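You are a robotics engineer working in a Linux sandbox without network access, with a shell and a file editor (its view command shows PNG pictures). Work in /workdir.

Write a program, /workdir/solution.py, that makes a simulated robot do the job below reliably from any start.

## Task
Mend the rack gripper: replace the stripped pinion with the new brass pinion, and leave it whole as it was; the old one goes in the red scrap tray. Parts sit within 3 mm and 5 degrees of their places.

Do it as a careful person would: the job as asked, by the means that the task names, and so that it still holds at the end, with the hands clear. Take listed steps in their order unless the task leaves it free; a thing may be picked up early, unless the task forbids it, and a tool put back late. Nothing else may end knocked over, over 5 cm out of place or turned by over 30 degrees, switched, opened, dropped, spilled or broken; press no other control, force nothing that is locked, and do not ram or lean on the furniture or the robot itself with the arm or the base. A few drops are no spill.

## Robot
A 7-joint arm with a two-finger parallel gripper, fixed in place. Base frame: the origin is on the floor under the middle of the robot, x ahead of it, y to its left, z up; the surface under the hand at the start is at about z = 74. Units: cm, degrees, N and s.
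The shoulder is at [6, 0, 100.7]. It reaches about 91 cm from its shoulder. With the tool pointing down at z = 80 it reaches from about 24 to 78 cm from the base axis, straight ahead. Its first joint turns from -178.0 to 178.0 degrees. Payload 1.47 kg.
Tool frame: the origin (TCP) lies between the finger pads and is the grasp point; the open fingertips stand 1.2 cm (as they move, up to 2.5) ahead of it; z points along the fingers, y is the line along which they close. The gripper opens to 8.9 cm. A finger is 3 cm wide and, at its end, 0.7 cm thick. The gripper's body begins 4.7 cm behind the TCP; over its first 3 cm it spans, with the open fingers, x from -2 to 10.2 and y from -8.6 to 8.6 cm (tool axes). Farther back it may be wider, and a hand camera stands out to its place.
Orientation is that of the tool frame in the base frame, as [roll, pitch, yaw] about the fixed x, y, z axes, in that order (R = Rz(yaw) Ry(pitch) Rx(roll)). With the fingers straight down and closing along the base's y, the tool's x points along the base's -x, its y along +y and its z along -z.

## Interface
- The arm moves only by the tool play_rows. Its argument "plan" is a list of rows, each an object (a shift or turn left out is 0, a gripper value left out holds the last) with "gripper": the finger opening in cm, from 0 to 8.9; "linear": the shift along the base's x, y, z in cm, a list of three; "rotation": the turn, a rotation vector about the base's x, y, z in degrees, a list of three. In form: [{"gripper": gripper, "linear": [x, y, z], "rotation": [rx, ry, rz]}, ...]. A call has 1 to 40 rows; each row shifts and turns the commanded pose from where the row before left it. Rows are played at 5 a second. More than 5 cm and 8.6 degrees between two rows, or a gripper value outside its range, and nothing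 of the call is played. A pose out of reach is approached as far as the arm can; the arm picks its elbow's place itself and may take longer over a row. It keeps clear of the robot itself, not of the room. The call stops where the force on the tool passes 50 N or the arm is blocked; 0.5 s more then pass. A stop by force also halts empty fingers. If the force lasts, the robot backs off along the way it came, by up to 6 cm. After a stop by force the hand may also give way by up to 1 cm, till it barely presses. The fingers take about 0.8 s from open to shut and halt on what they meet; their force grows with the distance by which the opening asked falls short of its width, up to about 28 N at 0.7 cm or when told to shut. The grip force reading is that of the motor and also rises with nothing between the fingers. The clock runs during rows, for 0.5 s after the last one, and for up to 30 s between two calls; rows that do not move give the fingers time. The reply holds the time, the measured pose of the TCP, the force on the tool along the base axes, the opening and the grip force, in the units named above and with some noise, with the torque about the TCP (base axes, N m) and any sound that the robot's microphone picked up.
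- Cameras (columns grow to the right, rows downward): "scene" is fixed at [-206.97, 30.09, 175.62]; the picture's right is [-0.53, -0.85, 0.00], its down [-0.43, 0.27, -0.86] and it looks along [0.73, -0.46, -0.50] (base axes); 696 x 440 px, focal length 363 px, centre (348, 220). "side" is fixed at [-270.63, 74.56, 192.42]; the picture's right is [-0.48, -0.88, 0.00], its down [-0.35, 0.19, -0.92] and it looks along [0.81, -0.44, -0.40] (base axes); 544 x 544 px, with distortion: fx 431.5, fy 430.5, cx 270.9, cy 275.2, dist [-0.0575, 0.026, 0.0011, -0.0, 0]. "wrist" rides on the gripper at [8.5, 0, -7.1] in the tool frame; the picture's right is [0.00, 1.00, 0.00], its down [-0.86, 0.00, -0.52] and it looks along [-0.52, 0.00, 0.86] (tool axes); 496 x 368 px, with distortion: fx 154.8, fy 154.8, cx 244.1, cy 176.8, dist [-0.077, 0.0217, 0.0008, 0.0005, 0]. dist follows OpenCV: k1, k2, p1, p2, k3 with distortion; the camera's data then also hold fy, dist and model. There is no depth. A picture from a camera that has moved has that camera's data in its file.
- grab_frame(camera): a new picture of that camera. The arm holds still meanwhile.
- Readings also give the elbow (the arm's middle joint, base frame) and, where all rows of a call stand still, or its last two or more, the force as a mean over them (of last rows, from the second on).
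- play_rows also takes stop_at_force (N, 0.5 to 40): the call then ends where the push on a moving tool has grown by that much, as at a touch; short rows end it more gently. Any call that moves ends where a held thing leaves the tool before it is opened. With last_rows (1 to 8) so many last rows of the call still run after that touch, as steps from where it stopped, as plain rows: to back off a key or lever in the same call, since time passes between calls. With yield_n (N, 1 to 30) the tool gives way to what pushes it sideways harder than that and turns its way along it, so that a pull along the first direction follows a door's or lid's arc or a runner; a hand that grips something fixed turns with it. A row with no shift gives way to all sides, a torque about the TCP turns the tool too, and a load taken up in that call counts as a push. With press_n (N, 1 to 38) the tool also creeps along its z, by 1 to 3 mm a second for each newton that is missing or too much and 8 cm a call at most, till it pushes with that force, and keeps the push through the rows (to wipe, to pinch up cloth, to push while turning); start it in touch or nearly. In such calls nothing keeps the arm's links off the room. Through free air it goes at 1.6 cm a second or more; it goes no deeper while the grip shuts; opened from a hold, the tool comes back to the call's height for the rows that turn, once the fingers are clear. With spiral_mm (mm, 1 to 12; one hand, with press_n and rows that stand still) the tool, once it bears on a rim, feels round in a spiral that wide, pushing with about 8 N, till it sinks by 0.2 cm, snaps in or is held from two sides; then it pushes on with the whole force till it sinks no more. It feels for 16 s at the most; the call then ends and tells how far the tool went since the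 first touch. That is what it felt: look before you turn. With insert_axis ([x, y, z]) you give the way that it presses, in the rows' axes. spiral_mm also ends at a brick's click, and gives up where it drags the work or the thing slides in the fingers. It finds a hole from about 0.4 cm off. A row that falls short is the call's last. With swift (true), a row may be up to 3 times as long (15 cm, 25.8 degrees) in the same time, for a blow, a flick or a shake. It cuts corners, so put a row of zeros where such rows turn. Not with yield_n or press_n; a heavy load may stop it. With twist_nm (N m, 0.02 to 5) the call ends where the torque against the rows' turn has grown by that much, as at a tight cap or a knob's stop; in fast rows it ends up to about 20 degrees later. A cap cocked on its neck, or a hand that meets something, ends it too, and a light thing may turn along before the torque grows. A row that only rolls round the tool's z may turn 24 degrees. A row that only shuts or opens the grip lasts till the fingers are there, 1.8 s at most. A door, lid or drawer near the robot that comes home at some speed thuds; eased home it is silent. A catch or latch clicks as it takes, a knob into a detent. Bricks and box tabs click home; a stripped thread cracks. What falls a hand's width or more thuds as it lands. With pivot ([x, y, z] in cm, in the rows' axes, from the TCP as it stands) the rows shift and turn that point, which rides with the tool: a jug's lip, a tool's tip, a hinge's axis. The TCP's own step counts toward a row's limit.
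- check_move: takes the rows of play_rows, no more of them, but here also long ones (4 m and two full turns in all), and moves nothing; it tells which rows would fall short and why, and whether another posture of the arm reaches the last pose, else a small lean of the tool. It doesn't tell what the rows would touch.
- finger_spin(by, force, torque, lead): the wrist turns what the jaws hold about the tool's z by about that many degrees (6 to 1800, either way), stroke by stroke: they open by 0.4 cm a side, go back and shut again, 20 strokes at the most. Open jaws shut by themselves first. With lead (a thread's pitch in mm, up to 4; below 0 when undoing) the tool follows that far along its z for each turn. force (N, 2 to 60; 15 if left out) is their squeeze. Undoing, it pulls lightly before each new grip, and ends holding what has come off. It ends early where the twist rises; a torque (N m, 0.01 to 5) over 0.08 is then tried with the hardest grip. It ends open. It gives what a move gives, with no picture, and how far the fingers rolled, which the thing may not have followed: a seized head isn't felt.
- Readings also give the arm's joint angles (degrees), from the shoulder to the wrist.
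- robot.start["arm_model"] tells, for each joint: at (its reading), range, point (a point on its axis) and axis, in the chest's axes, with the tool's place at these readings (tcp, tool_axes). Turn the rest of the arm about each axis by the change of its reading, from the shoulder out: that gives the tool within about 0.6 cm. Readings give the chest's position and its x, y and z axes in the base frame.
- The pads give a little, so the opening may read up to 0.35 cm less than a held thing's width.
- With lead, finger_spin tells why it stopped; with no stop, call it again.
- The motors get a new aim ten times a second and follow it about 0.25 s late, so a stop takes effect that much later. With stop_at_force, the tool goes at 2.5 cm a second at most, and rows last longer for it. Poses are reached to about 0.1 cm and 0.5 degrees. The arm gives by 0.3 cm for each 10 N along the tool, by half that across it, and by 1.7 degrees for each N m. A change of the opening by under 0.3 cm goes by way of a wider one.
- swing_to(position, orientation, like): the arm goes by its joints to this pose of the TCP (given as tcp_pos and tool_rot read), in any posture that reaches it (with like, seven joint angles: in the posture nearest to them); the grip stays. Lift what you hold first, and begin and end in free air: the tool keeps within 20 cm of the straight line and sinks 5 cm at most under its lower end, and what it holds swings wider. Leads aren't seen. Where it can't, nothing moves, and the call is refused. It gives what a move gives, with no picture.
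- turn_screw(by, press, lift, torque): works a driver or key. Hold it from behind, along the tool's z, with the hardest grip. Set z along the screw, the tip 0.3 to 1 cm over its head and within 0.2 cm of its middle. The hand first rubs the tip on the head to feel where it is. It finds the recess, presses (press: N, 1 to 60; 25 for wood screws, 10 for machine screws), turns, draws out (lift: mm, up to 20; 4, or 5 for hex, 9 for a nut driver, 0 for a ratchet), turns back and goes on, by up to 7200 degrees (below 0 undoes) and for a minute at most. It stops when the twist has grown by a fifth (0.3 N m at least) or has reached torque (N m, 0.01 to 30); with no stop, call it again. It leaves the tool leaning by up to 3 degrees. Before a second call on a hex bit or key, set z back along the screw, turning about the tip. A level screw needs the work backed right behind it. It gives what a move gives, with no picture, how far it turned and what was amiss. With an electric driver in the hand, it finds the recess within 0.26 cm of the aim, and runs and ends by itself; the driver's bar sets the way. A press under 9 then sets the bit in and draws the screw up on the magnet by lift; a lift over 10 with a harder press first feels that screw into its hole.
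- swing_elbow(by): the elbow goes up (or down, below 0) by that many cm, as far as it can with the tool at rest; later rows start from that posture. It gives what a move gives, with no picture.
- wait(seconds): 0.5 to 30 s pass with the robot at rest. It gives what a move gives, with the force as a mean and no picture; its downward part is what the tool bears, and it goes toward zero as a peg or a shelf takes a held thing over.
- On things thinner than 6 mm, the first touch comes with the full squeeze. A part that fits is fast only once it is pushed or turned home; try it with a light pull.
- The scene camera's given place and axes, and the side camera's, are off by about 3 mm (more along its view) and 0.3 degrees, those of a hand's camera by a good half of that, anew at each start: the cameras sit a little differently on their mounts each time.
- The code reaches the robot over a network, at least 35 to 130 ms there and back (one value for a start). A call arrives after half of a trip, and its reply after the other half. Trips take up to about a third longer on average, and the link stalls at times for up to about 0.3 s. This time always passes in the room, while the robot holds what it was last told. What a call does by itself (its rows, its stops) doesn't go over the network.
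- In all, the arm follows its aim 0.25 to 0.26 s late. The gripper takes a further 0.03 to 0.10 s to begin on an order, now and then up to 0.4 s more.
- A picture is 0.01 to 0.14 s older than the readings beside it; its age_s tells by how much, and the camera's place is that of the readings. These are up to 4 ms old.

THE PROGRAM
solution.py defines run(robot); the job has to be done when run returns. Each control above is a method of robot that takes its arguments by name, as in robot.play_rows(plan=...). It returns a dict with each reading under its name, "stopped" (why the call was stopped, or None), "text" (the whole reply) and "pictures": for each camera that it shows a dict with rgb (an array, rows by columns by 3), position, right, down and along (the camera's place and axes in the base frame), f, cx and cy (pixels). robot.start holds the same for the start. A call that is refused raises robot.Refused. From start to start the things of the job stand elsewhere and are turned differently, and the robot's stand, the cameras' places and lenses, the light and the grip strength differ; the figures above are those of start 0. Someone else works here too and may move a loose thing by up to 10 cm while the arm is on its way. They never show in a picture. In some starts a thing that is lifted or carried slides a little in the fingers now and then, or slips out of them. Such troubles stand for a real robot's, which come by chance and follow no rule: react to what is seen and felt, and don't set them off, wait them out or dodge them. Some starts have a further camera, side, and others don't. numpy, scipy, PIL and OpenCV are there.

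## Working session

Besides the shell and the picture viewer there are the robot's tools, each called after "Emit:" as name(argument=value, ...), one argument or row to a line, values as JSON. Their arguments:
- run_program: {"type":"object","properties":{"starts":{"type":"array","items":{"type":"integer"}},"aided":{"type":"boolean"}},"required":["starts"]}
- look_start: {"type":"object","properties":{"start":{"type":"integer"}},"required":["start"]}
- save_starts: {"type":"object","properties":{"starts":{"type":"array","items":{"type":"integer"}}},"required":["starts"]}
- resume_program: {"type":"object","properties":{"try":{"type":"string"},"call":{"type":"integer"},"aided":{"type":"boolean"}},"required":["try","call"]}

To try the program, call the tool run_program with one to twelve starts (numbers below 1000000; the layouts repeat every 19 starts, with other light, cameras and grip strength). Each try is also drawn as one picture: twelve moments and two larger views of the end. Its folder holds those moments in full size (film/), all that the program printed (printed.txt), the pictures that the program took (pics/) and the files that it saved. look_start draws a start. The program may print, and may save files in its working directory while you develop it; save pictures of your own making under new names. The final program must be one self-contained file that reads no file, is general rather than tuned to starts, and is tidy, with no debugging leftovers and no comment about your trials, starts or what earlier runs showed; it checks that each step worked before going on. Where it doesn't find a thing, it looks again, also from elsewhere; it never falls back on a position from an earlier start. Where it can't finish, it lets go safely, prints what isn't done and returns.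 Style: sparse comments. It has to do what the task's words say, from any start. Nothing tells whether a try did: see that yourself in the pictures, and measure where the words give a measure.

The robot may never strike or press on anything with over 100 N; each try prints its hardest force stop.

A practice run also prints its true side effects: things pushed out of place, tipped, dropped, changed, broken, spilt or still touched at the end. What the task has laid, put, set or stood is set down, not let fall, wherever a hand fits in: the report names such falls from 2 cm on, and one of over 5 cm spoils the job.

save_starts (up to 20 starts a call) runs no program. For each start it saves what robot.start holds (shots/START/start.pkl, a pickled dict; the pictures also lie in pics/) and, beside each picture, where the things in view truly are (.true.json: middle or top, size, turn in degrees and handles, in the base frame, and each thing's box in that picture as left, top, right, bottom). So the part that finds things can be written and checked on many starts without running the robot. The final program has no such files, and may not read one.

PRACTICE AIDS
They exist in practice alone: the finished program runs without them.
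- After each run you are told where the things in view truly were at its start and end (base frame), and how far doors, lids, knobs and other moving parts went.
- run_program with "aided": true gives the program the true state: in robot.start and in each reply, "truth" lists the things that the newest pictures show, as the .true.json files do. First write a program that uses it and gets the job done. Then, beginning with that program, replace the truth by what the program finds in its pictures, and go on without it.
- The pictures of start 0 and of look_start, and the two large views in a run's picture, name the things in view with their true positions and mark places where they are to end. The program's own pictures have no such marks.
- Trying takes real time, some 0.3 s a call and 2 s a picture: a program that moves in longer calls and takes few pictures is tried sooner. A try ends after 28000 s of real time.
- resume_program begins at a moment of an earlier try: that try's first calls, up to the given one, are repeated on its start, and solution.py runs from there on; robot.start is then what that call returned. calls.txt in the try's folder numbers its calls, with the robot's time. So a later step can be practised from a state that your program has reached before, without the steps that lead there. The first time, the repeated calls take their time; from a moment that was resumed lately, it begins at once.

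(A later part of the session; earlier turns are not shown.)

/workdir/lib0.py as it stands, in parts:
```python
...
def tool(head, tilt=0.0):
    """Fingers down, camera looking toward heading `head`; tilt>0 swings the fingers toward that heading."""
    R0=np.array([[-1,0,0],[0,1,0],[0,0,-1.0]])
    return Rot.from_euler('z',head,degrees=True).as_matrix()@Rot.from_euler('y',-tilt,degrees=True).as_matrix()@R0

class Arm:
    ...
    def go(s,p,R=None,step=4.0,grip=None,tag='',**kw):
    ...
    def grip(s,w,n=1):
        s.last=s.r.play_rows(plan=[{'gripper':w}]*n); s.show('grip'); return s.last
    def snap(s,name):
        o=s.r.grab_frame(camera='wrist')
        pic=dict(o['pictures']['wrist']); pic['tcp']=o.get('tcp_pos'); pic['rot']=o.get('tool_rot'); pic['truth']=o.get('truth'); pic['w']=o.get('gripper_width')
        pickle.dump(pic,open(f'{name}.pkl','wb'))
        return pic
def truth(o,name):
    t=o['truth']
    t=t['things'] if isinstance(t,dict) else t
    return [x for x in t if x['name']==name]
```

Emit:
run_program(
  starts=[5],
  aided=true,
)

```text
start 5: the program ran to its end; ended at 36 s after 31 calls; force stops 0; side effects: none; picture: runs/003_start5/film.png
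truly, at the start (base frame, cm): brass pinion middle [36.6, 41.9, 75.0], turned -154.0 degrees; gear cover middle [26.7, 49.4, 80.3], turned -45.0 degrees; red scrap tray top [10.5, 60.0, 74.4], turned -45.0 degrees; black gripper jaw middle [30.9, 46.2, 80.4], slid to 0.0 (shut 0.0, open 2.0); grey gripper jaw middle [22.6, 52.5, 80.4], slid to 0.0 (shut 0.0, open 2.0); gripper leaflet middle [36.1, 74.0, 87.3], turned -38.0 degrees; red scrap tray middle [10.5, 60.0, 75.4], turned -45.0 degrees
truly, at the end (base frame, cm): brass pinion middle [36.6, 41.9, 75.0], turned -154.0 degrees; gear cover middle [26.7, 49.4, 80.3], turned -45.0 degrees; red scrap tray top [10.5, 60.0, 74.4], turned -45.0 degrees; grey gripper jaw middle [22.6, 52.5, 80.4], slid to 0.0 (shut 0.0, open 2.0); black gripper jaw middle [30.9, 46.2, 80.4], slid to 0.0 (shut 0.0, open 2.0); red scrap tray middle [10.5, 60.0, 75.4], turned -45.0 degrees; gripper leaflet middle [36.1, 74.0, 87.3], turned -38.0 degrees
truly, parts that move: black gripper jaw slides from 0 (shut) to 20 (open) mm: 0 at the start, 0 to 0 on the way, 0 at the end; grey gripper jaw slides from 0 (shut) to 20 (open) mm: 0 at the start, 0 to 0 on the way, 0 at the end
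94.3] at [26.47, 49.5, 94.29] [179.9, 0.3, -134.9] F [-0.3, -0.1, 0.2] T [-0.01, -0.05, -0.02] w 8.9 g 0.2 stop None
 t 17.9 aim [28.82 51.52 87.3 ] at [28.7, 51.49, 87.39] [179.9, 0.0, -135.0] F [0.4, 0.2, 0.3] T [-0.02, 0.01, -0.02] w 8.9 g 0.1 stop None
 t 19.7 aim [30.24 52.94 87.3 ] at [30.18, 52.87, 87.28] [180.0, -25.1, -135.2] F [0.2, 0.9, -1.1] T [-0.02, -0.03, 0.02] w 8.9 g 0.0 stop None
 t 21.2 aim [26.7 49.4 87.3] at [26.65, 49.44, 87.35] [-179.9, 0.0, -135.2] F [0.6, -0.3, -0.1] T [0.0, -0.05, 0.01] w 8.9 g 0.0 stop None
 t 22.8 aim [22.46 45.16 85.3 ] at [22.42, 45.16, 85.33] [-179.9, 24.9, -134.9] F [0.2, -0.1, -1.1] T [0.02, 0.02, 0.03] w 8.9 g 0.0 stop None
 t 24.4 aim [26.7 49.4 88.3] at [26.62, 49.37, 88.29] [179.9, -0.1, -135.1] F [0.1, 0.1, 0.5] T [-0.02, -0.01, 0.03] w 8.9 g 0.1 stop None
 t 27.7 aim [28.11 47.99 87.3 ] at [28.09, 47.92, 87.33] [-180.0, -0.2, 135.1] F [0.2, 0.6, 0.0] T [-0.01, -0.01, 0.01] w 8.9 g 0.1 stop None
 t 31.1 aim [26.7 49.4 88.3] at [26.6, 49.39, 88.33] [179.9, -0.1, -135.0] F [-0.3, -0.5, 0.1] T [0.04, 0.0, 0.01] w 8.9 g 0.1 stop None
 t 34.3 aim [25.29 50.81 87.3 ] at [25.55, 50.47, 87.58] [-179.8, 0.1, -72.7] F [0.4, -0.5, -0.2] T [-0.03, 0.0, -0.02] w 8.9 g 0.0 stop None
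time_s: 34.3
tcp_pos: [25.55, 50.47, 87.58]
tool_rot: [-179.8, 0.1, -72.7]
contact_force: [0.4, -0.5, -0.2]
torque: [-0.03, 0.0, -0.02]
gripper_width: 8.9
finger_force: 0.0
joint angles: [8.8, 84.2, 102.3, 102.0, -81.8, 100.6, -175.1]
elbow: [33.85, 9.4, 104.98]
out of reach, approached as far as the arm can: row 9 (row 9: joint 7 at its end (1 is at the shoulder); short by 0.1 cm and 5.0 degrees)
joints allow a turn about the tool's z of: [360.0, 0.0]
chest position: [0.01, 0.01, 100.7]
chest axes: [[1.0, 0.0, 0.0], [0.0, 1.0, 0.0], [0.0, 0.0, 1.0]]
 t 36.0 aim [25.29 47.99 87.3 ] at [25.58, 50.36, 87.58] [-179.8, -0.1, -72.2] F [0.1, 1.0, 0.2] T [-0.03, 0.02, 0.01] w 8.9 g 0.0 stop None
time_s: 36.0
tcp_pos: [25.58, 50.36, 87.58]
tool_rot: [-179.8, -0.1, -72.2]
contact_force: [0.1, 1.0, 0.2]
torque: [-0.03, 0.02, 0.01]
gripper_width: 8.9
finger_force: 0.0
joint angles: [11.1, 92.5, 108.7, 101.9, -88.8, 108.9, -175.0]
elbow: [33.88, 10.54, 101.02]
out of reach, approached as far as the arm can: row 1 (row 1: joint 7 at its end (1 is at the shoulder); short by 0.1 cm and 6.0 degrees)
joints allow a turn about the tool's z of: [350.0, 0.0]
chest position: [0.01, 0.01, 100.7]
chest axes: [[1.0, 0.0, 0.0], [0.0, 1.0, 0.0], [0.0, 0.0, 1.0]]
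```

```bash
cd /workdir; ls runs/003_start5 runs/003_start5/pics; cat runs/003_start5/printed.txt | head -40; cat > mont.py <<'EOF'
import sys,pickle,cv2,numpy as np
def mont(files,out,scale=2,cols=2,crop=None):
    ims=[]
    for f in files:
        im=pickle.load(open(f,'rb'))['rgb'][:,:,::-1] if f.endswith('pkl') else cv2.imread(f)
        if crop: im=im[crop[1]:crop[3],crop[0]:crop[2]]
        im=cv2.resize(im,None,fx=scale,fy=scale,interpolation=cv2.INTER_CUBIC)
        cv2.putText(im,f.split('/')[-1],(5,20),0,0.6,(0,255,0),2)
        ims.append(im)
    while len(ims)%cols: ims.append(ims[0]*0)
    cv2.imwrite(out,np.vstack([np.hstack(ims[i:i+cols]) for i in range(0,len(ims),cols)]))
if __name__=='__main__':
    crop=None if sys.argv[4]=='-' else [int(x) for x in sys.argv[4].split(',')]
    mont(sys.argv[5:],sys.argv[1],float(sys.argv[2]),int(sys.argv[3]),crop)
EOF
python3 mont.py tmp/a.png 2 2 - runs/003_start5/leaf{0,1,2,3}.pkl; python3 mont.py tmp/b.png 2 2 - runs/003_start5/g{0,1,2,3,4,5}.pkl
```

```text
runs/003_start5:
calls.txt
film
film.png
g0.pkl
g1.pkl
g2.pkl
g3.pkl
g4.pkl
g5.pkl
g6.pkl
leaf0.pkl
leaf1.pkl
leaf2.pkl
leaf3.pkl
leaf4.pkl
leaf5.pkl
leaf6.pkl
pics
printed.txt
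solution.py

runs/003_start5/pics:
000_scene.json
000_scene.png
000_side.json
000_side.png
000_wrist.json
000_wrist.png
002_wrist.json
002_wrist.png
005_wrist.json
005_wrist.png
007_wrist.json
007_wrist.png
009_wrist.json
009_wrist.png
012_wrist.json
012_wrist.png
014_wrist.json
014_wrist.png
016_wrist.json
016_wrist.png
019_wrist.json
019_wrist.png
021_wrist.json
021_wrist.png
023_wrist.json
023_wrist.png
027_wrist.json
027_wrist.png
031_wrist.json
031_wrist.png
035_wrist.json
035_wrist.png
037_wrist.json
037_wrist.png
[{'name': 'brass pinion', 'centre': [36.6, 41.9, 75.0], 'size': [2.8, 2.8, 2.0], 'yaw': -154.0, 'tilt': 0, 'foot_top_z': [74.0, 76.0]}, {'name': 'gear cover', 'centre': [26.7, 49.4, 80.3], 'size': [4.4, 5.3, 1.6], 'yaw': -45.0, 'tilt': 0, 'foot_top_z': [79.5, 81.1]}, {'name': 'red scrap tray', 'top': [10.5, 60.0, 74.4], 'size': [11.0, 8.0], 'yaw': -45.0}, {'name': 'black gripper jaw', 'centre': [30.9, 46.2, 80.4], 'moves': 'slides', 'axis': [-0.71, 0.71, 0.0], 'now': 0.0, 'shut_open': [0.0, 2.0]}, {'name': 'grey gripper jaw', 'centre': [22.6, 52.5, 80.4], 'moves': 'slides', 'axis': [0.71, -0.71, 0.0], 'now': 0.0, 'shut_open': [0.0, 2.0]}, {'name': 'gripper leaflet', 'centre': [36.1, 74.0, 87.3], 'size': [42.0, 19.3, 26.5], 'yaw': -38.0, 'tilt': 0, 'foot_top_z': [74.0, 100.5]}, {'name': 'red scrap tray', 'centre': [10.5, 60.0, 75.4], 'size': [12.0, 9.0, 2.8], 'yaw': -45.0, 'tilt': 0, 'foot_top_z': [74.0, 76.8]}]
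 t 2.6 aim [23.79 58.24 99.3 ] at [23.68, 58.22, 99.3] [-179.9, 45.1, -127.8] F [-0.2, 0.2, 0.7] T [0.02, 0.01, 0.01] w 8.9 g 0.1 stop None
time_s: 2.6
tcp_pos: [23.68, 58.22, 99.3]
tool_rot: [-179.9, 45.1, -127.8]
contact_force: [-0.2, 0.2, 0.7]
torque: [0.02, 0.01, 0.01]
gripper_width: 8.9
finger_force: 0.1
joint angles: [66.6, 6.0, 7.0, 120.8, -57.9, 18.5, -108.5]
elbow: [8.73, 7.88, 129.26]
joints allow a turn about the tool's z of: [280.0, -60.0]
chest position: [0.01, 0.01, 100.7]
chest axes: [[1.0, 0.0, 0.0], [0.0, 1.0, 0.0], [0.0, 0.0, 1.0]]
[]
 t 5.2 aim [22.78 78.06 99.3 ] at [22.79, 78.06, 99.4] [179.9, 39.9, -128.2] F [-0.9, -0.5, 0.6] T [0.02, 0.01, 0.01] w 8.9 g 0.0 stop None
 t 7.5 aim [33.02 70.06 99.3 ] at [32.99, 70.1, 99.2] [179.9, 39.9, -128.1] F [-0.1, 1.0, -0.1] T [-0.01, -0.02, 0.02] w 8.9 g 0.0 stop None
 t 9.2 aim [43.27 62.06 99.3 ] at [43.22, 62.01, 99.26] [179.9, 39.9, -128.2] F [0.0, 0.1, 0.5] T [0.0, 0.03, 0.0] w 8.9 g 0.1 stop None
 t 10.7 aim [38.34 55.75 88.3 ] at [38.3, 55.64, 88.41] [179.9, 40.1, -128.1] F [0.3, -0.7, 0.2] T [0.02, -0.03, 0.02] w 8.9 g 0.0 stop None
 t 12.3 aim [28.1  63.76 88.3 ] at [28.23, 63.79, 88.29] [-180.0, 39.9, -128.2] F [0.7, -0.5, 0.9] T [0.01, 0.06, 0.02] w 8.9 g 0.1 stop None
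 t 13.8 aim [17.85 71.76 88.3 ] at [17.85, 71.74, 88.33] [-179.9, 39.9, -128.3] F [1.0, -0.3, -0.8] T [-0.02, 0.05, -0.01] w 8.9 g 0.0 stop None
 t 16.0 aim [26.7 49.4 94.3] at [26.47, 49.5, 94.29] [179.9, 0.3, -134.9] F [-0.3, -0.1, 0.2] T [-0.01, -0.05, -0.02] w 8.9 g 0.2 stop None
 t 17.9 aim [28.82 51.52 87.3 ] at [28.7, 51.49, 87.39] [179.9, 0.0, -135.0] F [0.4, 0.2, 0.3] T [-0.02, 0.01, -0.02] w 8.9 g 0.1 stop None
 t 19.7 aim [30.24 52.94 87.3 ] at [30.18, 52.87, 87.28] [180.0, -25.1, -135.2] F [0.2, 0.9, -1.1] T [-0.02, -0.03, 0.02] w 8.9 g 0.0 stop None
 t 21.2 aim [26.7 49.4 87.3] at [26.65, 49.44, 87.35] [-179.9, 0.0, -135.2] F [0.6, -0.3, -0.1] T [0.0, -0.05, 0.01] w 8.9 g 0.0 stop None
 t 22.8 aim [22.46 45.16 85.3 ] at [22.42, 45.16, 85.33] [-179.9, 24.9, -134.9] F [0.2, -0.1, -1.1] T [0.02, 0.02, 0.03] w 8.9 g 0.0 stop None
 t 24.4 aim [26.7 49.4 88.3] at [26.62, 49.37, 88.29] [179.9, -0.1, -135.1] F [0.1, 0.1, 0.5] T [-0.02, -0.01, 0.03] w 8.9 g 0.1 stop None
 t 27.7 aim [28.11 47.99 87.3 ] at [28.09, 47.92, 87.33] [-180.0, -0.2, 135.1] F [0.2, 0.6, 0.0] T [-0.01, -0.01, 0.01] w 8.9 g 0.1 stop None
 t 31.1 aim [26.7 49.4 88.3] at [26.6, 49.39, 88.33] [179.9, -0.1, -135.0] F [-0.3, -0.5, 0.1] T [0.04, 0.0, 0.01] w 8.9 g 0.1 stop None
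 t 34.3 aim [25.29 50.81 87.3 ] at [25.55, 50.47, 87.58] [-179.8, 0.1, -72.7] F [0.4, -0.5, -0.2] T [-0.03, 0.0, -0.02] w 8.9 g 0.0 stop None
time_s: 34.3
tcp_pos: [25.55, 50.47, 87.58]
tool_rot: [-179.8, 0.1, -72.7]
contact_force: [0.4, -0.5, -0.2]
torque: [-0.03, 0.0, -0.02]
gripper_width: 8.9
finger_force: 0.0
joint angles: [8.8, 84.2, 102.3, 102.0, -81.8, 100.6, -175.1]
elbow: [33.85, 9.4, 104.98]
out of reach, approached as far as the arm can: row 9 (row 9: joint 7 at its end (1 is at the shoulder); short by 0.1 cm and 5.0 degrees)
```

View /workdir/tmp/a.png

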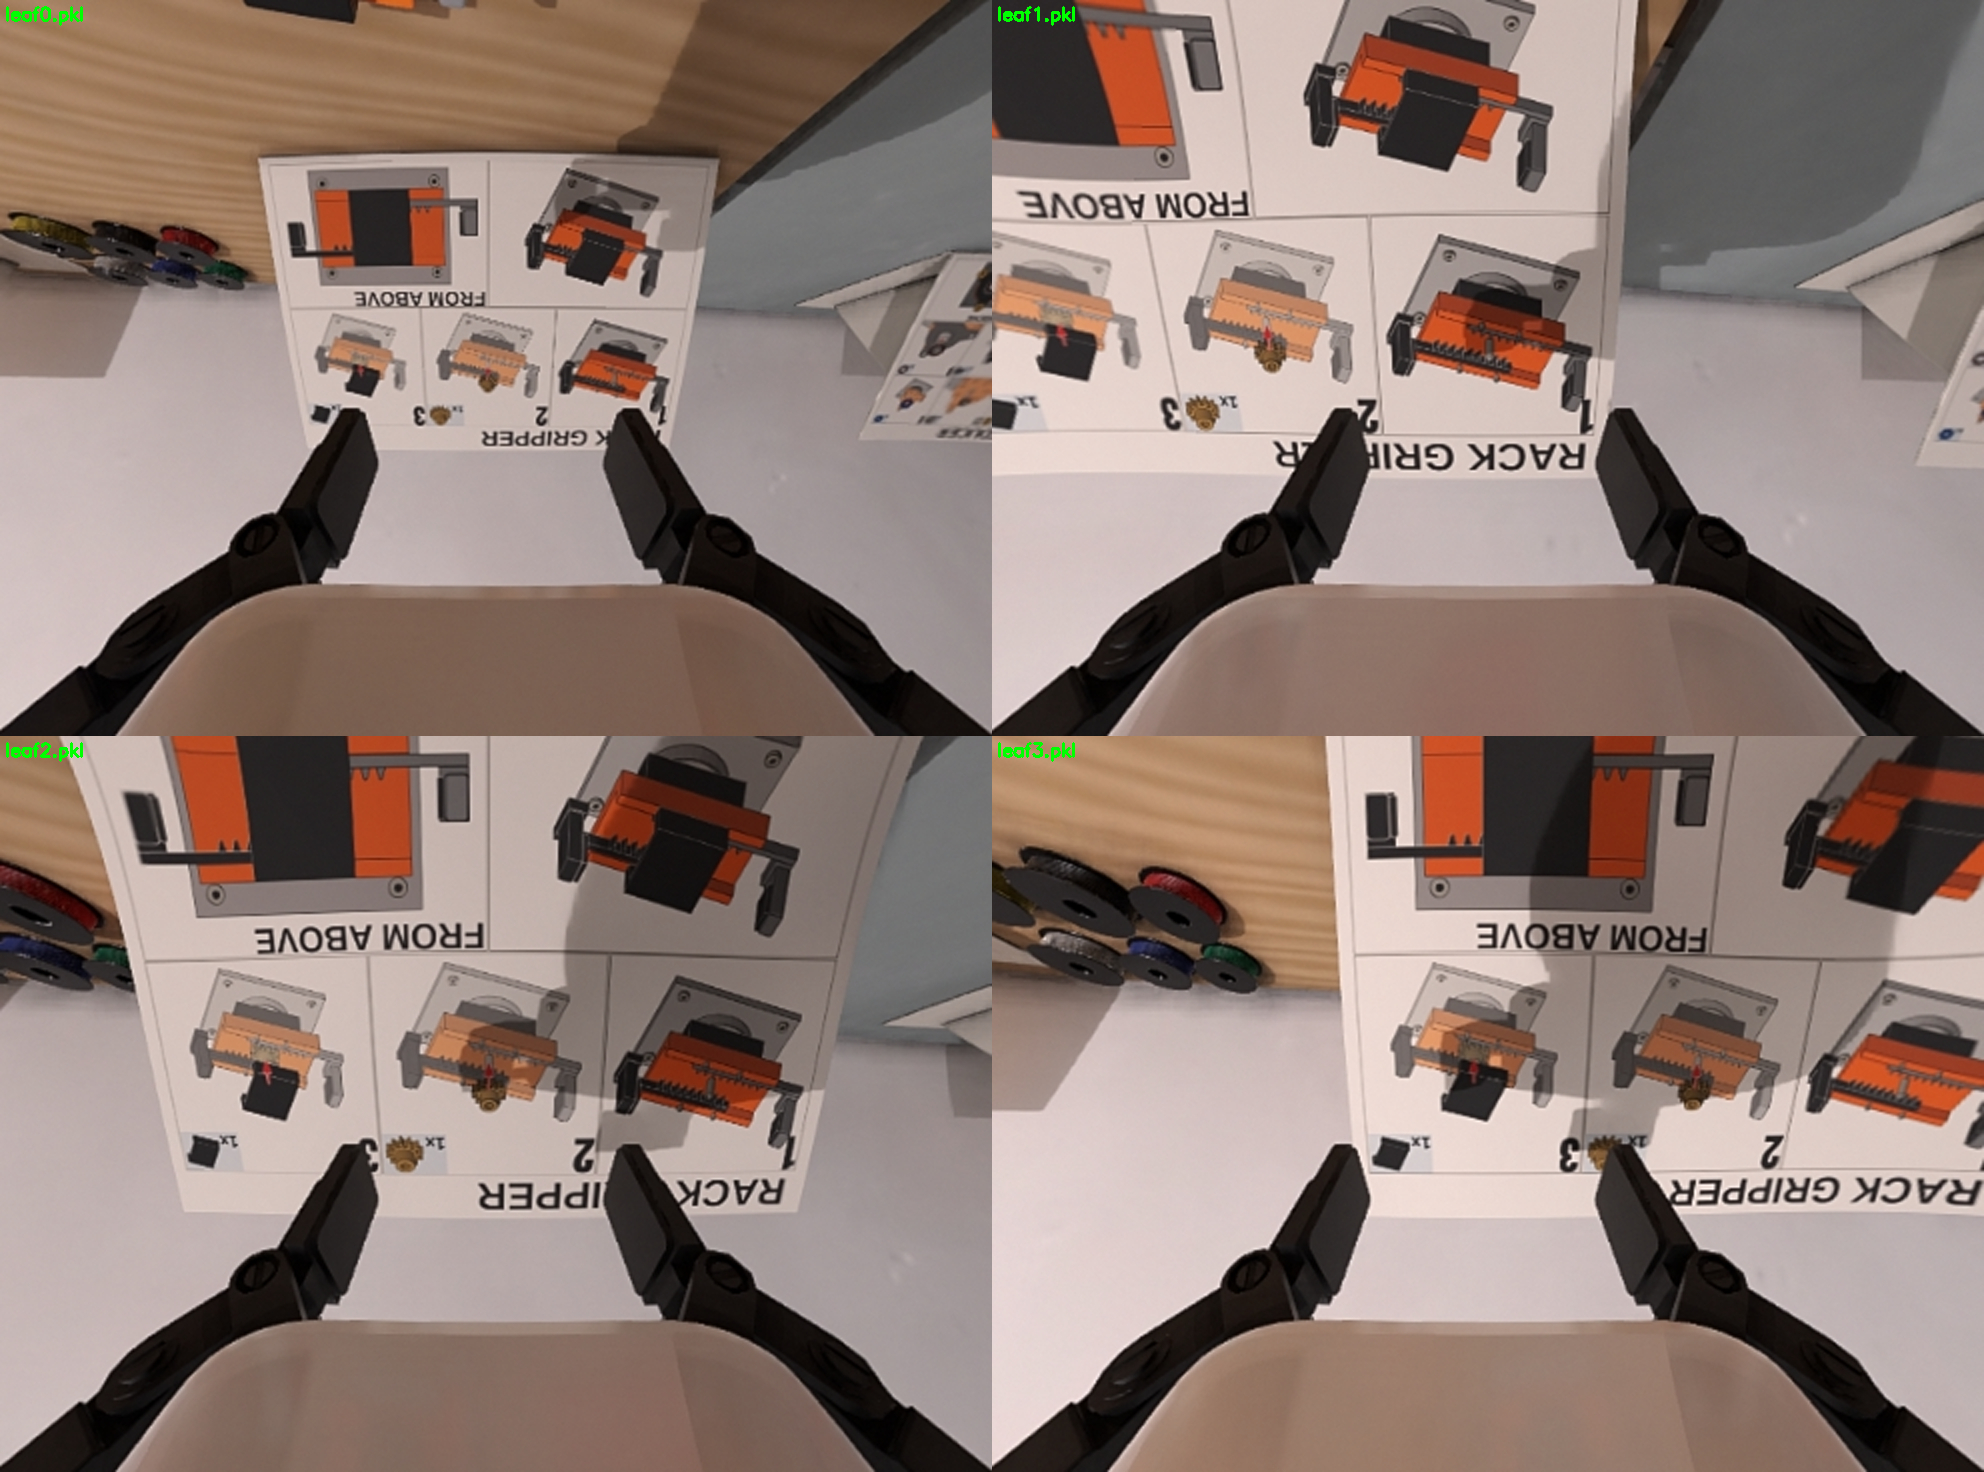

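View /workdir/tmp/b.png

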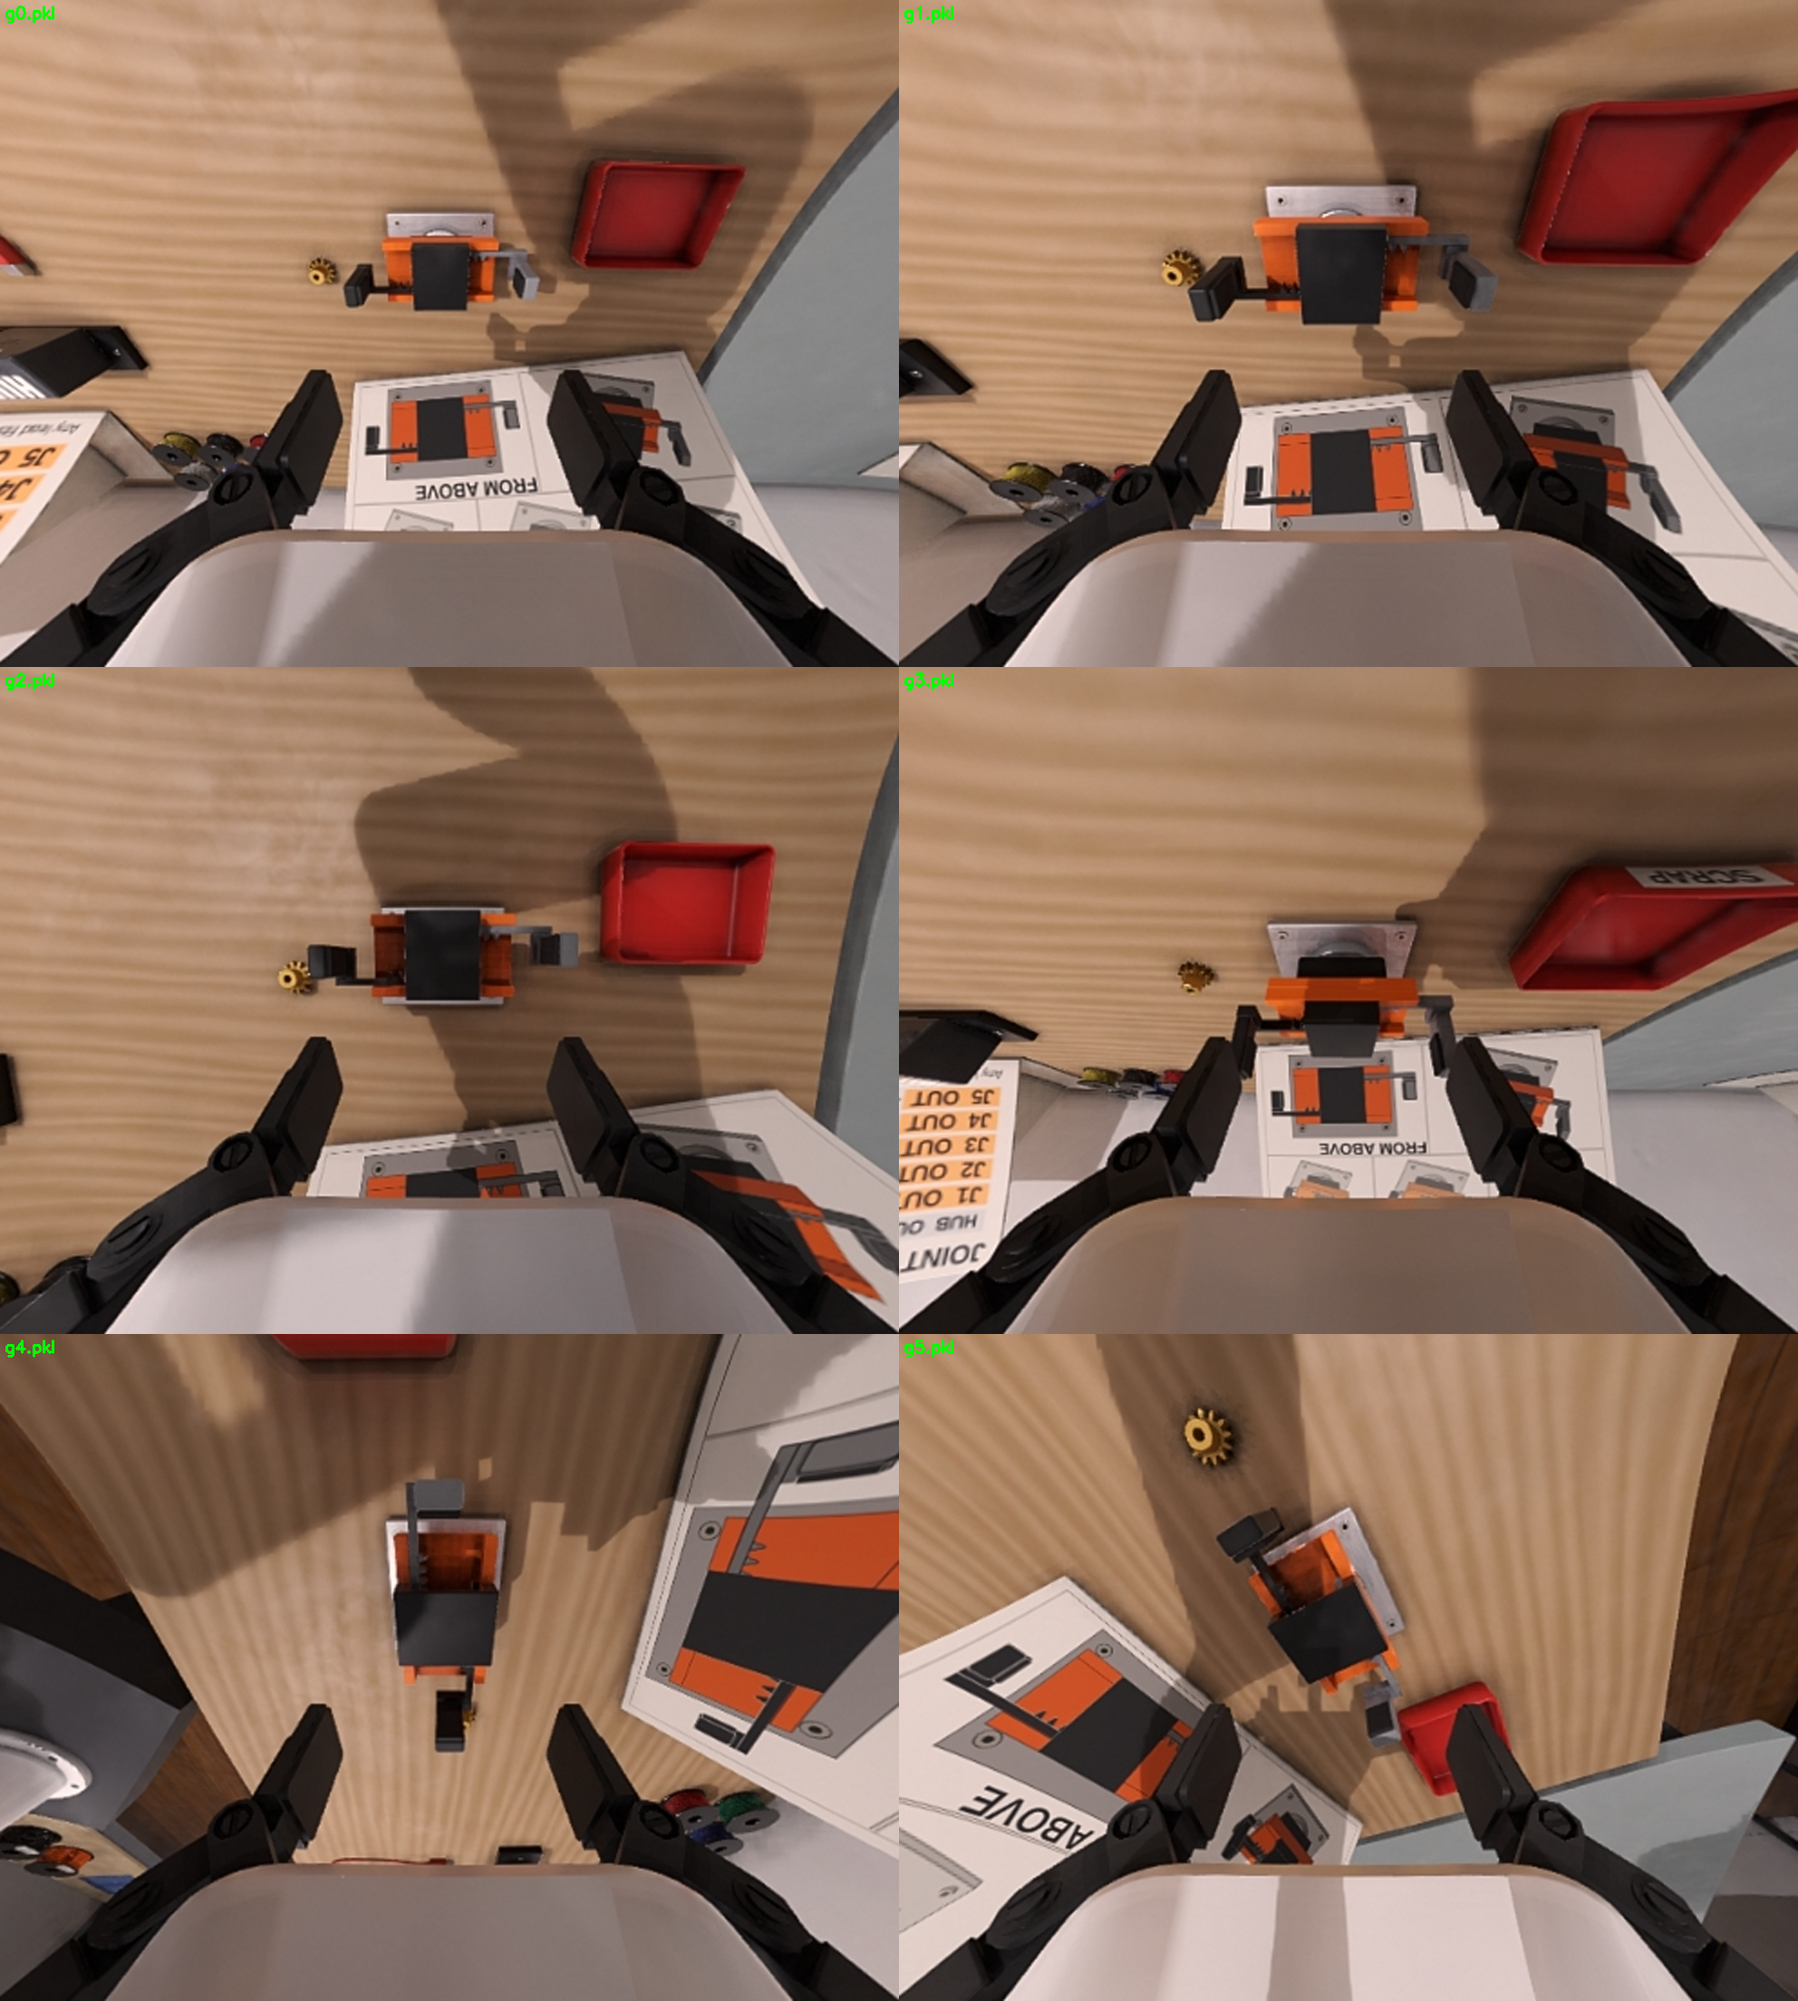

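```bash
cd /workdir; python3 - <<'EOF'
import pickle,cv2,numpy as np
def L(n): return pickle.load(open(f'runs/003_start5/{n}.pkl','rb'))['rgb'][:,:,::-1]
a=cv2.resize(L('leaf1')[0:230,0:320][::-1,::-1],None,fx=5,fy=5,interpolation=cv2.INTER_CUBIC)
cv2.imwrite('tmp/a.png',a)
EOF
python3 mont.py tmp/b.png 2 2 - runs/003_start5/leaf{4,5,6}.pkl runs/003_start5/g6.pkl
```

```text
(no output)
```

View /workdir/tmp/a.png

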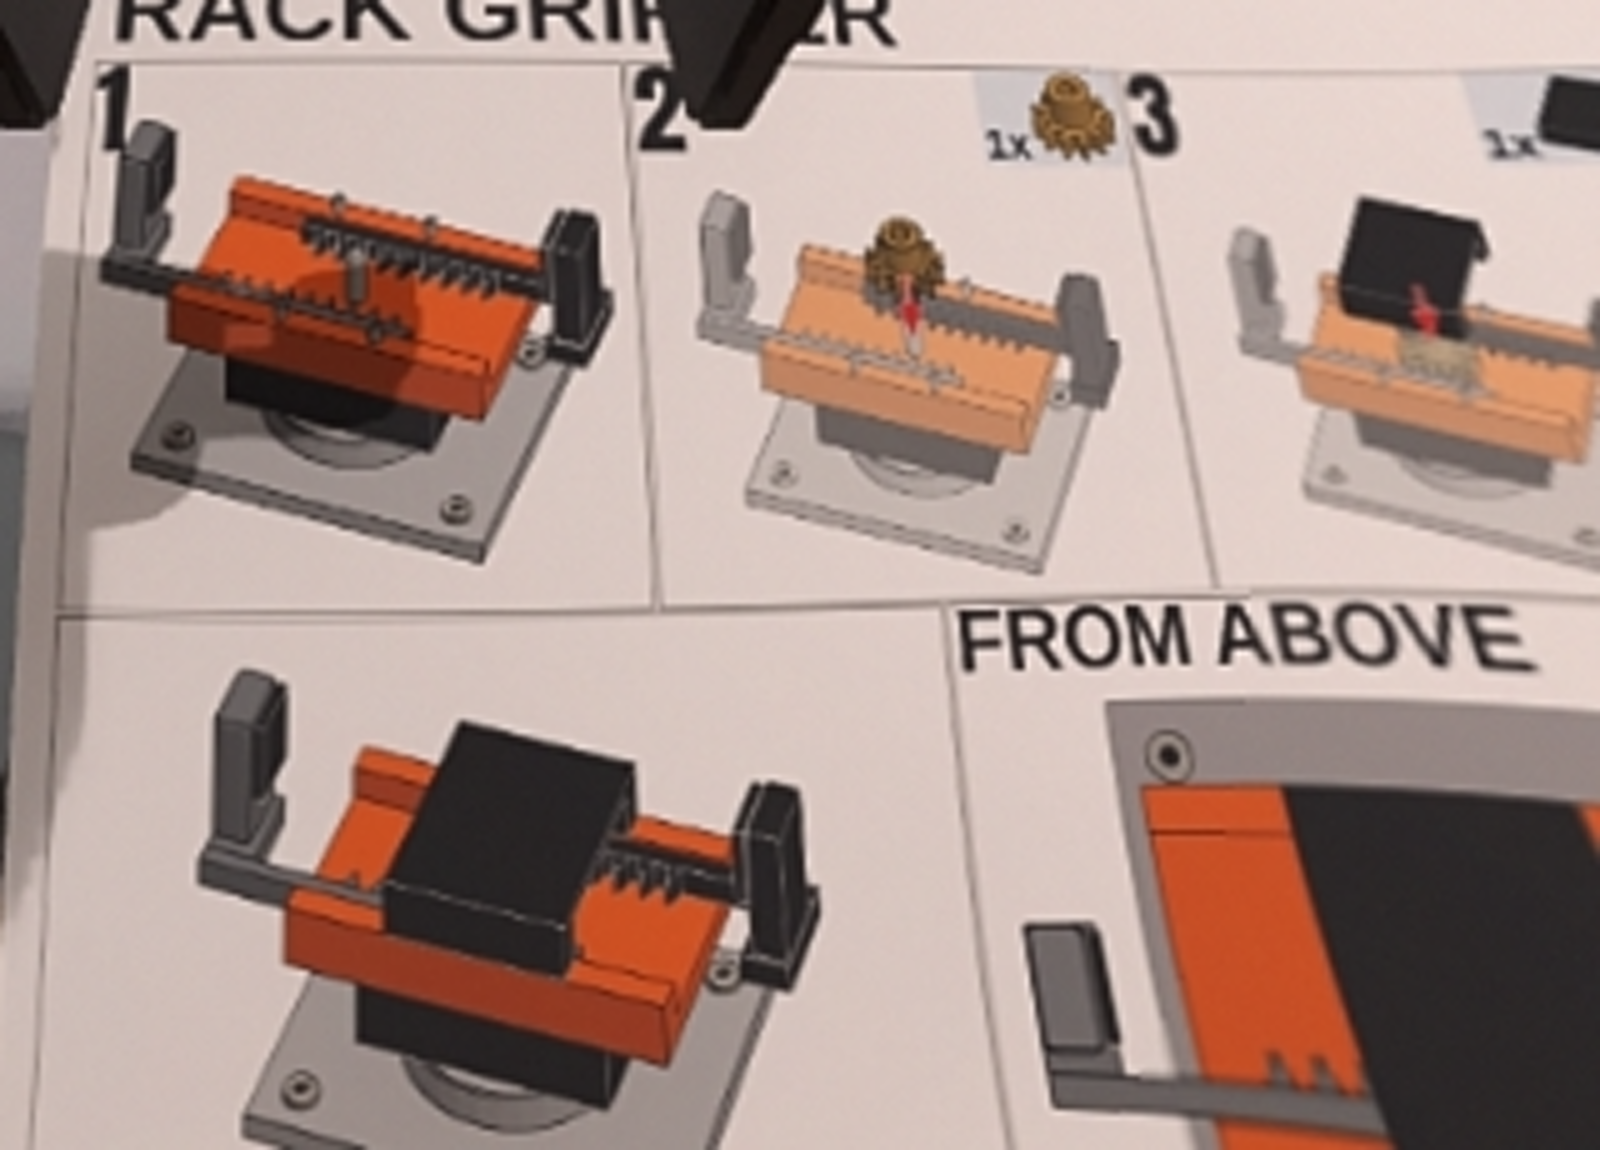

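View /workdir/runs/003_start5/film.png

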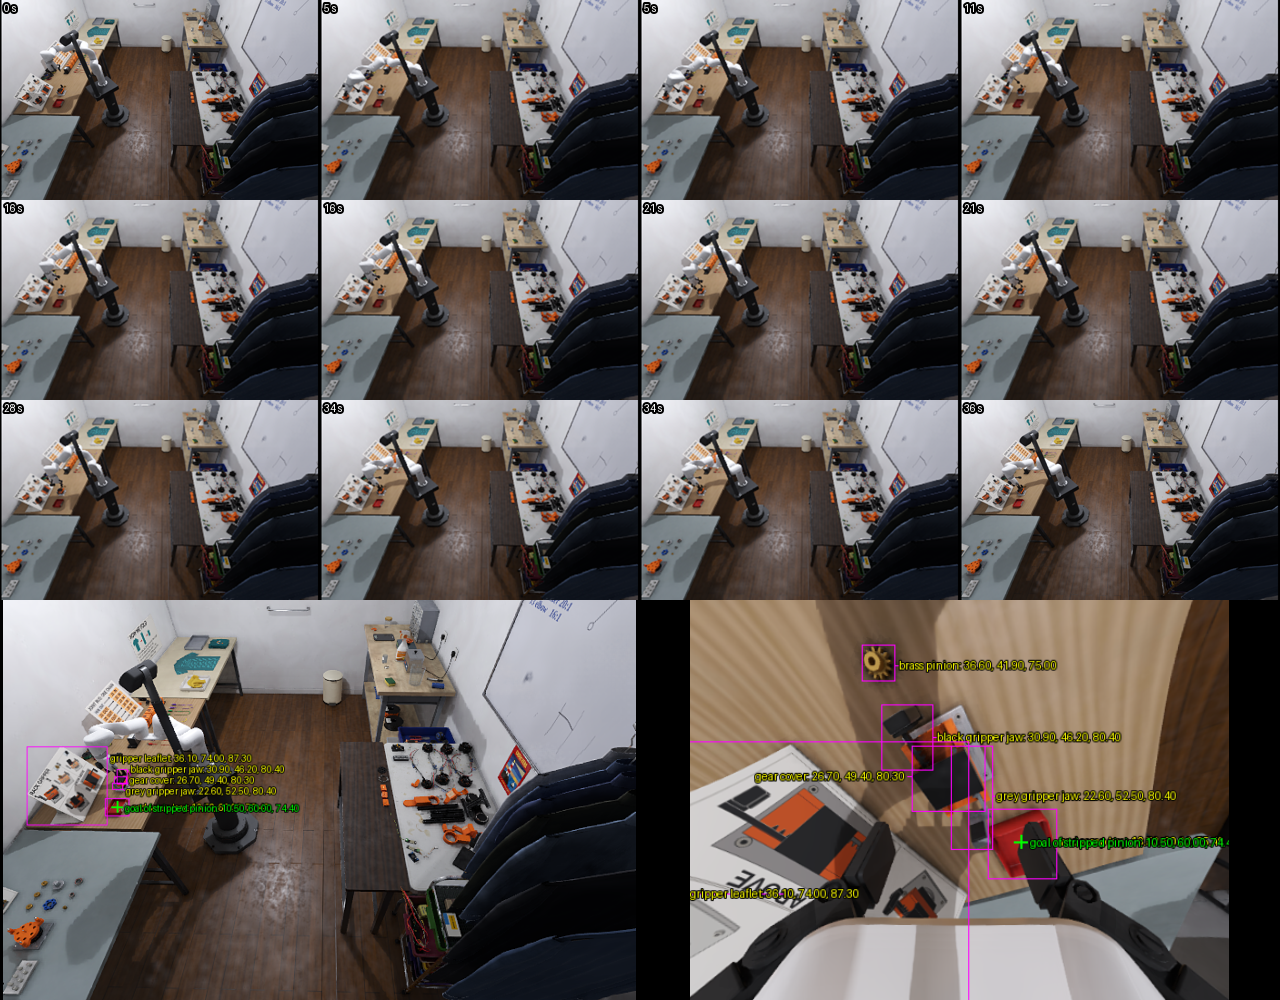

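```bash
cd /workdir; cat > body.py <<'EOF'

def run(robot):
    a=Arm(robot)
    c=np.array(truth(robot.start,'gear cover')[0]['centre']); yaw=truth(robot.start,'gear cover')[0]['yaw']
    u=np.array([np.cos(np.radians(yaw)),np.sin(np.radians(yaw)),0]); v=np.array([-u[1],u[0],0]); Z=np.array([0,0,1.])
    H=yaw
    spot=c-13*v; spot[2]=74
    a.go(spot+15*Z,tool(H))
    for w in (8.9,7.0,5.3,4.0,2.8,1.4,0.3):
        a.go(spot+3.5*Z,grip=w); a.grip(w)
        a.snap(f'f{w}')
        a.go(spot+0.5*Z,step=0.1,stop_at_force=3,tag='touch')
        o=robot.wait(seconds=0.5); print('   wait',o['tcp_pos'],o['contact_force'])
    print(a.last['text'])
    a.go(spot+15*Z,grip=7.5)
    a.go(c+8*Z); a.snap('c0')
    a.go(c+4*Z); a.snap('c1')
EOF
cat lib0.py body.py > solution.py
```

```text
(no output)
```

Emit:
run_program(
  starts=[5],
  aided=true,
)

```text
start 5: the program ran to its end; ended at 54 s after 41 calls; force stops 0; side effects: none; picture: runs/004_start5/film.png
truly, at the start (base frame, cm): brass pinion middle [36.6, 41.9, 75.0], turned -154.0 degrees; gear cover middle [26.7, 49.4, 80.3], turned -45.0 degrees; red scrap tray top [10.5, 60.0, 74.4], turned -45.0 degrees; black gripper jaw middle [30.9, 46.2, 80.4], slid to 0.0 (shut 0.0, open 2.0); grey gripper jaw middle [22.6, 52.5, 80.4], slid to 0.0 (shut 0.0, open 2.0); gripper leaflet middle [36.1, 74.0, 87.3], turned -38.0 degrees; red scrap tray middle [10.5, 60.0, 75.4], turned -45.0 degrees
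truly, at the end (base frame, cm): brass pinion middle [36.6, 41.9, 75.0], turned -154.0 degrees; gear cover middle [26.7, 49.4, 80.3], turned -45.0 degrees; stripped pinion middle [26.7, 49.4, 79.6], turned -45.0 degrees; red scrap tray top [10.5, 60.0, 74.4], turned -45.0 degrees; grey gripper jaw middle [22.6, 52.5, 80.4], slid to 0.0 (shut 0.0, open 2.0); black gripper jaw middle [30.9, 46.2, 80.4], slid to 0.0 (shut 0.0, open 2.0); red scrap tray middle [10.5, 60.0, 75.4], turned -45.0 degrees; gripper leaflet middle [36.1, 74.0, 87.3], turned -38.0 degrees; red wire reel middle [69.5, 51.8, 75.2], turned 135.0 degrees
truly, parts that move: black gripper jaw slides from 0 (shut) to 20 (open) mm: 0 at the start, 0 to 0 on the way, 0 at the end; grey gripper jaw slides from 0 (shut) to 20 (open) mm: 0 at the start, 0 to 0 on the way, 0 at the end
76.5] [-179.9, 0.0, 135.1] F [-0.4, -0.2, 0.2] T [-0.02, -0.02, 0.0] w 2.79 g 0.1 stop stopped in row 13: the force on the tool changed by as much as was asked; the commanded pose now lies on the row's line, as far along as the tool got
   wait [17.5, 40.19, 76.5] [0.0, -1.0, 0.4]
 t 38.2 aim [17.51 40.21 77.5 ] at [17.49, 40.21, 77.46] [-179.9, 0.0, 135.1] F [0.3, -0.5, 0.3] T [-0.01, -0.01, 0.02] w 1.4 g 0.0 stop None
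grip t 39.1 aim None at [17.5, 40.24, 77.46] [-179.9, 0.0, 135.1] F [0.3, 0.2, -0.9] T [0.03, 0.0, 0.04] w 1.4 g 0.1 stop None
touch t 42.4 aim [17.51 40.21 74.5 ] at [17.51, 40.23, 76.53] [-179.9, 0.0, 135.1] F [0.1, -0.6, -0.2] T [0.01, 0.0, -0.03] w 1.4 g 0.0 stop stopped in row 13: the force on the tool changed by as much as was asked; the commanded pose now lies on the row's line, as far along as the tool got
   wait [17.51, 40.23, 76.53] [0.2, -0.2, -0.4]
 t 44.9 aim [17.51 40.21 77.5 ] at [17.52, 40.18, 77.51] [-179.9, 0.0, 135.1] F [-0.6, 0.0, -0.3] T [0.02, 0.01, 0.02] w 0.39 g 0.1 stop None
grip t 45.7 aim None at [17.52, 40.18, 77.51] [-179.9, 0.0, 135.1] F [0.5, 0.2, -0.3] T [-0.03, 0.04, -0.03] w 0.39 g 0.0 stop None
touch t 49.0 aim [17.51 40.21 74.5 ] at [17.52, 40.17, 76.47] [-179.9, 0.0, 135.1] F [-1.0, 0.6, 0.0] T [0.02, -0.01, -0.01] w 0.39 g 0.1 stop stopped in row 12: the force on the tool changed by as much as was asked; the commanded pose now lies on the row's line, as far along as the tool got
   wait [17.52, 40.17, 76.47] [-1.1, -0.8, 0.7]
time_s: 49.0
tcp_pos: [17.52, 40.17, 76.47]
tool_rot: [-179.9, 0.0, 135.1]
contact_force: [-1.0, 0.6, 0.0]
torque: [0.02, -0.01, -0.01]
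gripper_width: 0.39
finger_force: 0.1
joint angles: [62.0, 13.2, 11.4, 139.8, -5.6, 27.4, -57.0]
elbow: [10.65, 10.7, 127.91]
joints allow a turn about the tool's z of: [270.0, -160.0]
chest position: [0.01, 0.01, 100.7]
chest axes: [[1.0, 0.0, 0.0], [0.0, 1.0, 0.0], [0.0, 0.0, 1.0]]
stopped in row 12: the force on the tool changed by as much as was asked; the commanded pose now lies on the row's line, as far along as the tool got
 t 51.5 aim [17.51 40.21 89.  ] at [17.44, 40.15, 88.93] [179.8, -0.1, 135.2] F [0.1, -0.8, -0.5] T [0.01, -0.01, 0.02] w 7.55 g 0.0 stop None
 t 52.9 aim [26.7 49.4 88.3] at [26.79, 49.44, 88.17] [180.0, -0.1, 135.1] F [-0.6, -0.3, 0.7] T [-0.01, -0.01, -0.01] w 7.55 g 0.0 stop None
 t 54.0 aim [26.7 49.4 84.3] at [26.63, 49.41, 84.22] [179.9, 0.0, 135.2] F [0.1, -0.5, 0.1] T [-0.03, 0.01, -0.04] w 7.55 g 0.2 stop None
```

```bash
cd /workdir; grep -E "touch|wait" runs/004_start5/printed.txt | cut -c1-170; python3 mont.py tmp/b.png 2 2 - runs/004_start5/{f5.3,f1.4,c0,c1}.pkl; cat runs/004_start5/calls.txt | tail -8
```

```text
touch t 9.6 aim [17.51 40.21 74.5 ] at [17.55, 40.19, 75.22] [180.0, 0.0, 135.2] F [-0.5, 0.5, 0.0] T [0.05, -0.02, 0.0] w 8.9 g 0.0 stop stopped in row 25: the force on 
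   wait [17.55, 40.19, 75.22] [2.0, -1.1, -0.4]
touch t 17.3 aim [17.51 40.21 74.5 ] at [17.45, 40.22, 75.87] [180.0, 0.0, 135.2] F [0.4, 0.4, 0.2] T [0.01, 0.0, 0.0] w 7.01 g 0.0 stop stopped in row 19: the force on t
   wait [17.46, 40.23, 75.87] [-0.4, 0.7, 0.6]
touch t 23.7 aim [17.51 40.21 74.5 ] at [17.5, 40.18, 76.23] [180.0, 0.0, 135.1] F [0.5, 0.0, 0.1] T [0.0, -0.04, -0.04] w 5.28 g 0.0 stop stopped in row 14: the force on
   wait [17.5, 40.18, 76.23] [-0.4, 0.0, 0.3]
touch t 29.8 aim [17.51 40.21 74.5 ] at [17.55, 40.26, 76.43] [180.0, 0.0, 135.1] F [-0.6, 0.0, 0.5] T [-0.01, -0.04, 0.02] w 4.01 g 0.1 stop stopped in row 13: the force
   wait [17.55, 40.26, 76.43] [-0.7, 0.0, 0.2]
touch t 36.3 aim [17.51 40.21 74.5 ] at [17.5, 40.18, 76.5] [-179.9, 0.0, 135.1] F [-0.4, -0.2, 0.2] T [-0.02, -0.02, 0.0] w 2.79 g 0.1 stop stopped in row 13: the force 
   wait [17.5, 40.19, 76.5] [0.0, -1.0, 0.4]
touch t 42.4 aim [17.51 40.21 74.5 ] at [17.51, 40.23, 76.53] [-179.9, 0.0, 135.1] F [0.1, -0.6, -0.2] T [0.01, 0.0, -0.03] w 1.4 g 0.0 stop stopped in row 13: the force 
   wait [17.51, 40.23, 76.53] [0.2, -0.2, -0.4]
touch t 49.0 aim [17.51 40.21 74.5 ] at [17.52, 40.17, 76.47] [-179.9, 0.0, 135.1] F [-1.0, 0.6, 0.0] T [0.02, -0.01, -0.01] w 0.39 g 0.1 stop stopped in row 12: the forc
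   wait [17.52, 40.17, 76.47] [-1.1, -0.8, 0.7]
34 45.8 s grab_frame
35 49.0 s play_rows
36 50.1 s wait
37 51.5 s play_rows
38 52.9 s play_rows
39 53.0 s grab_frame
40 54.0 s play_rows
41 54.1 s grab_frame
```

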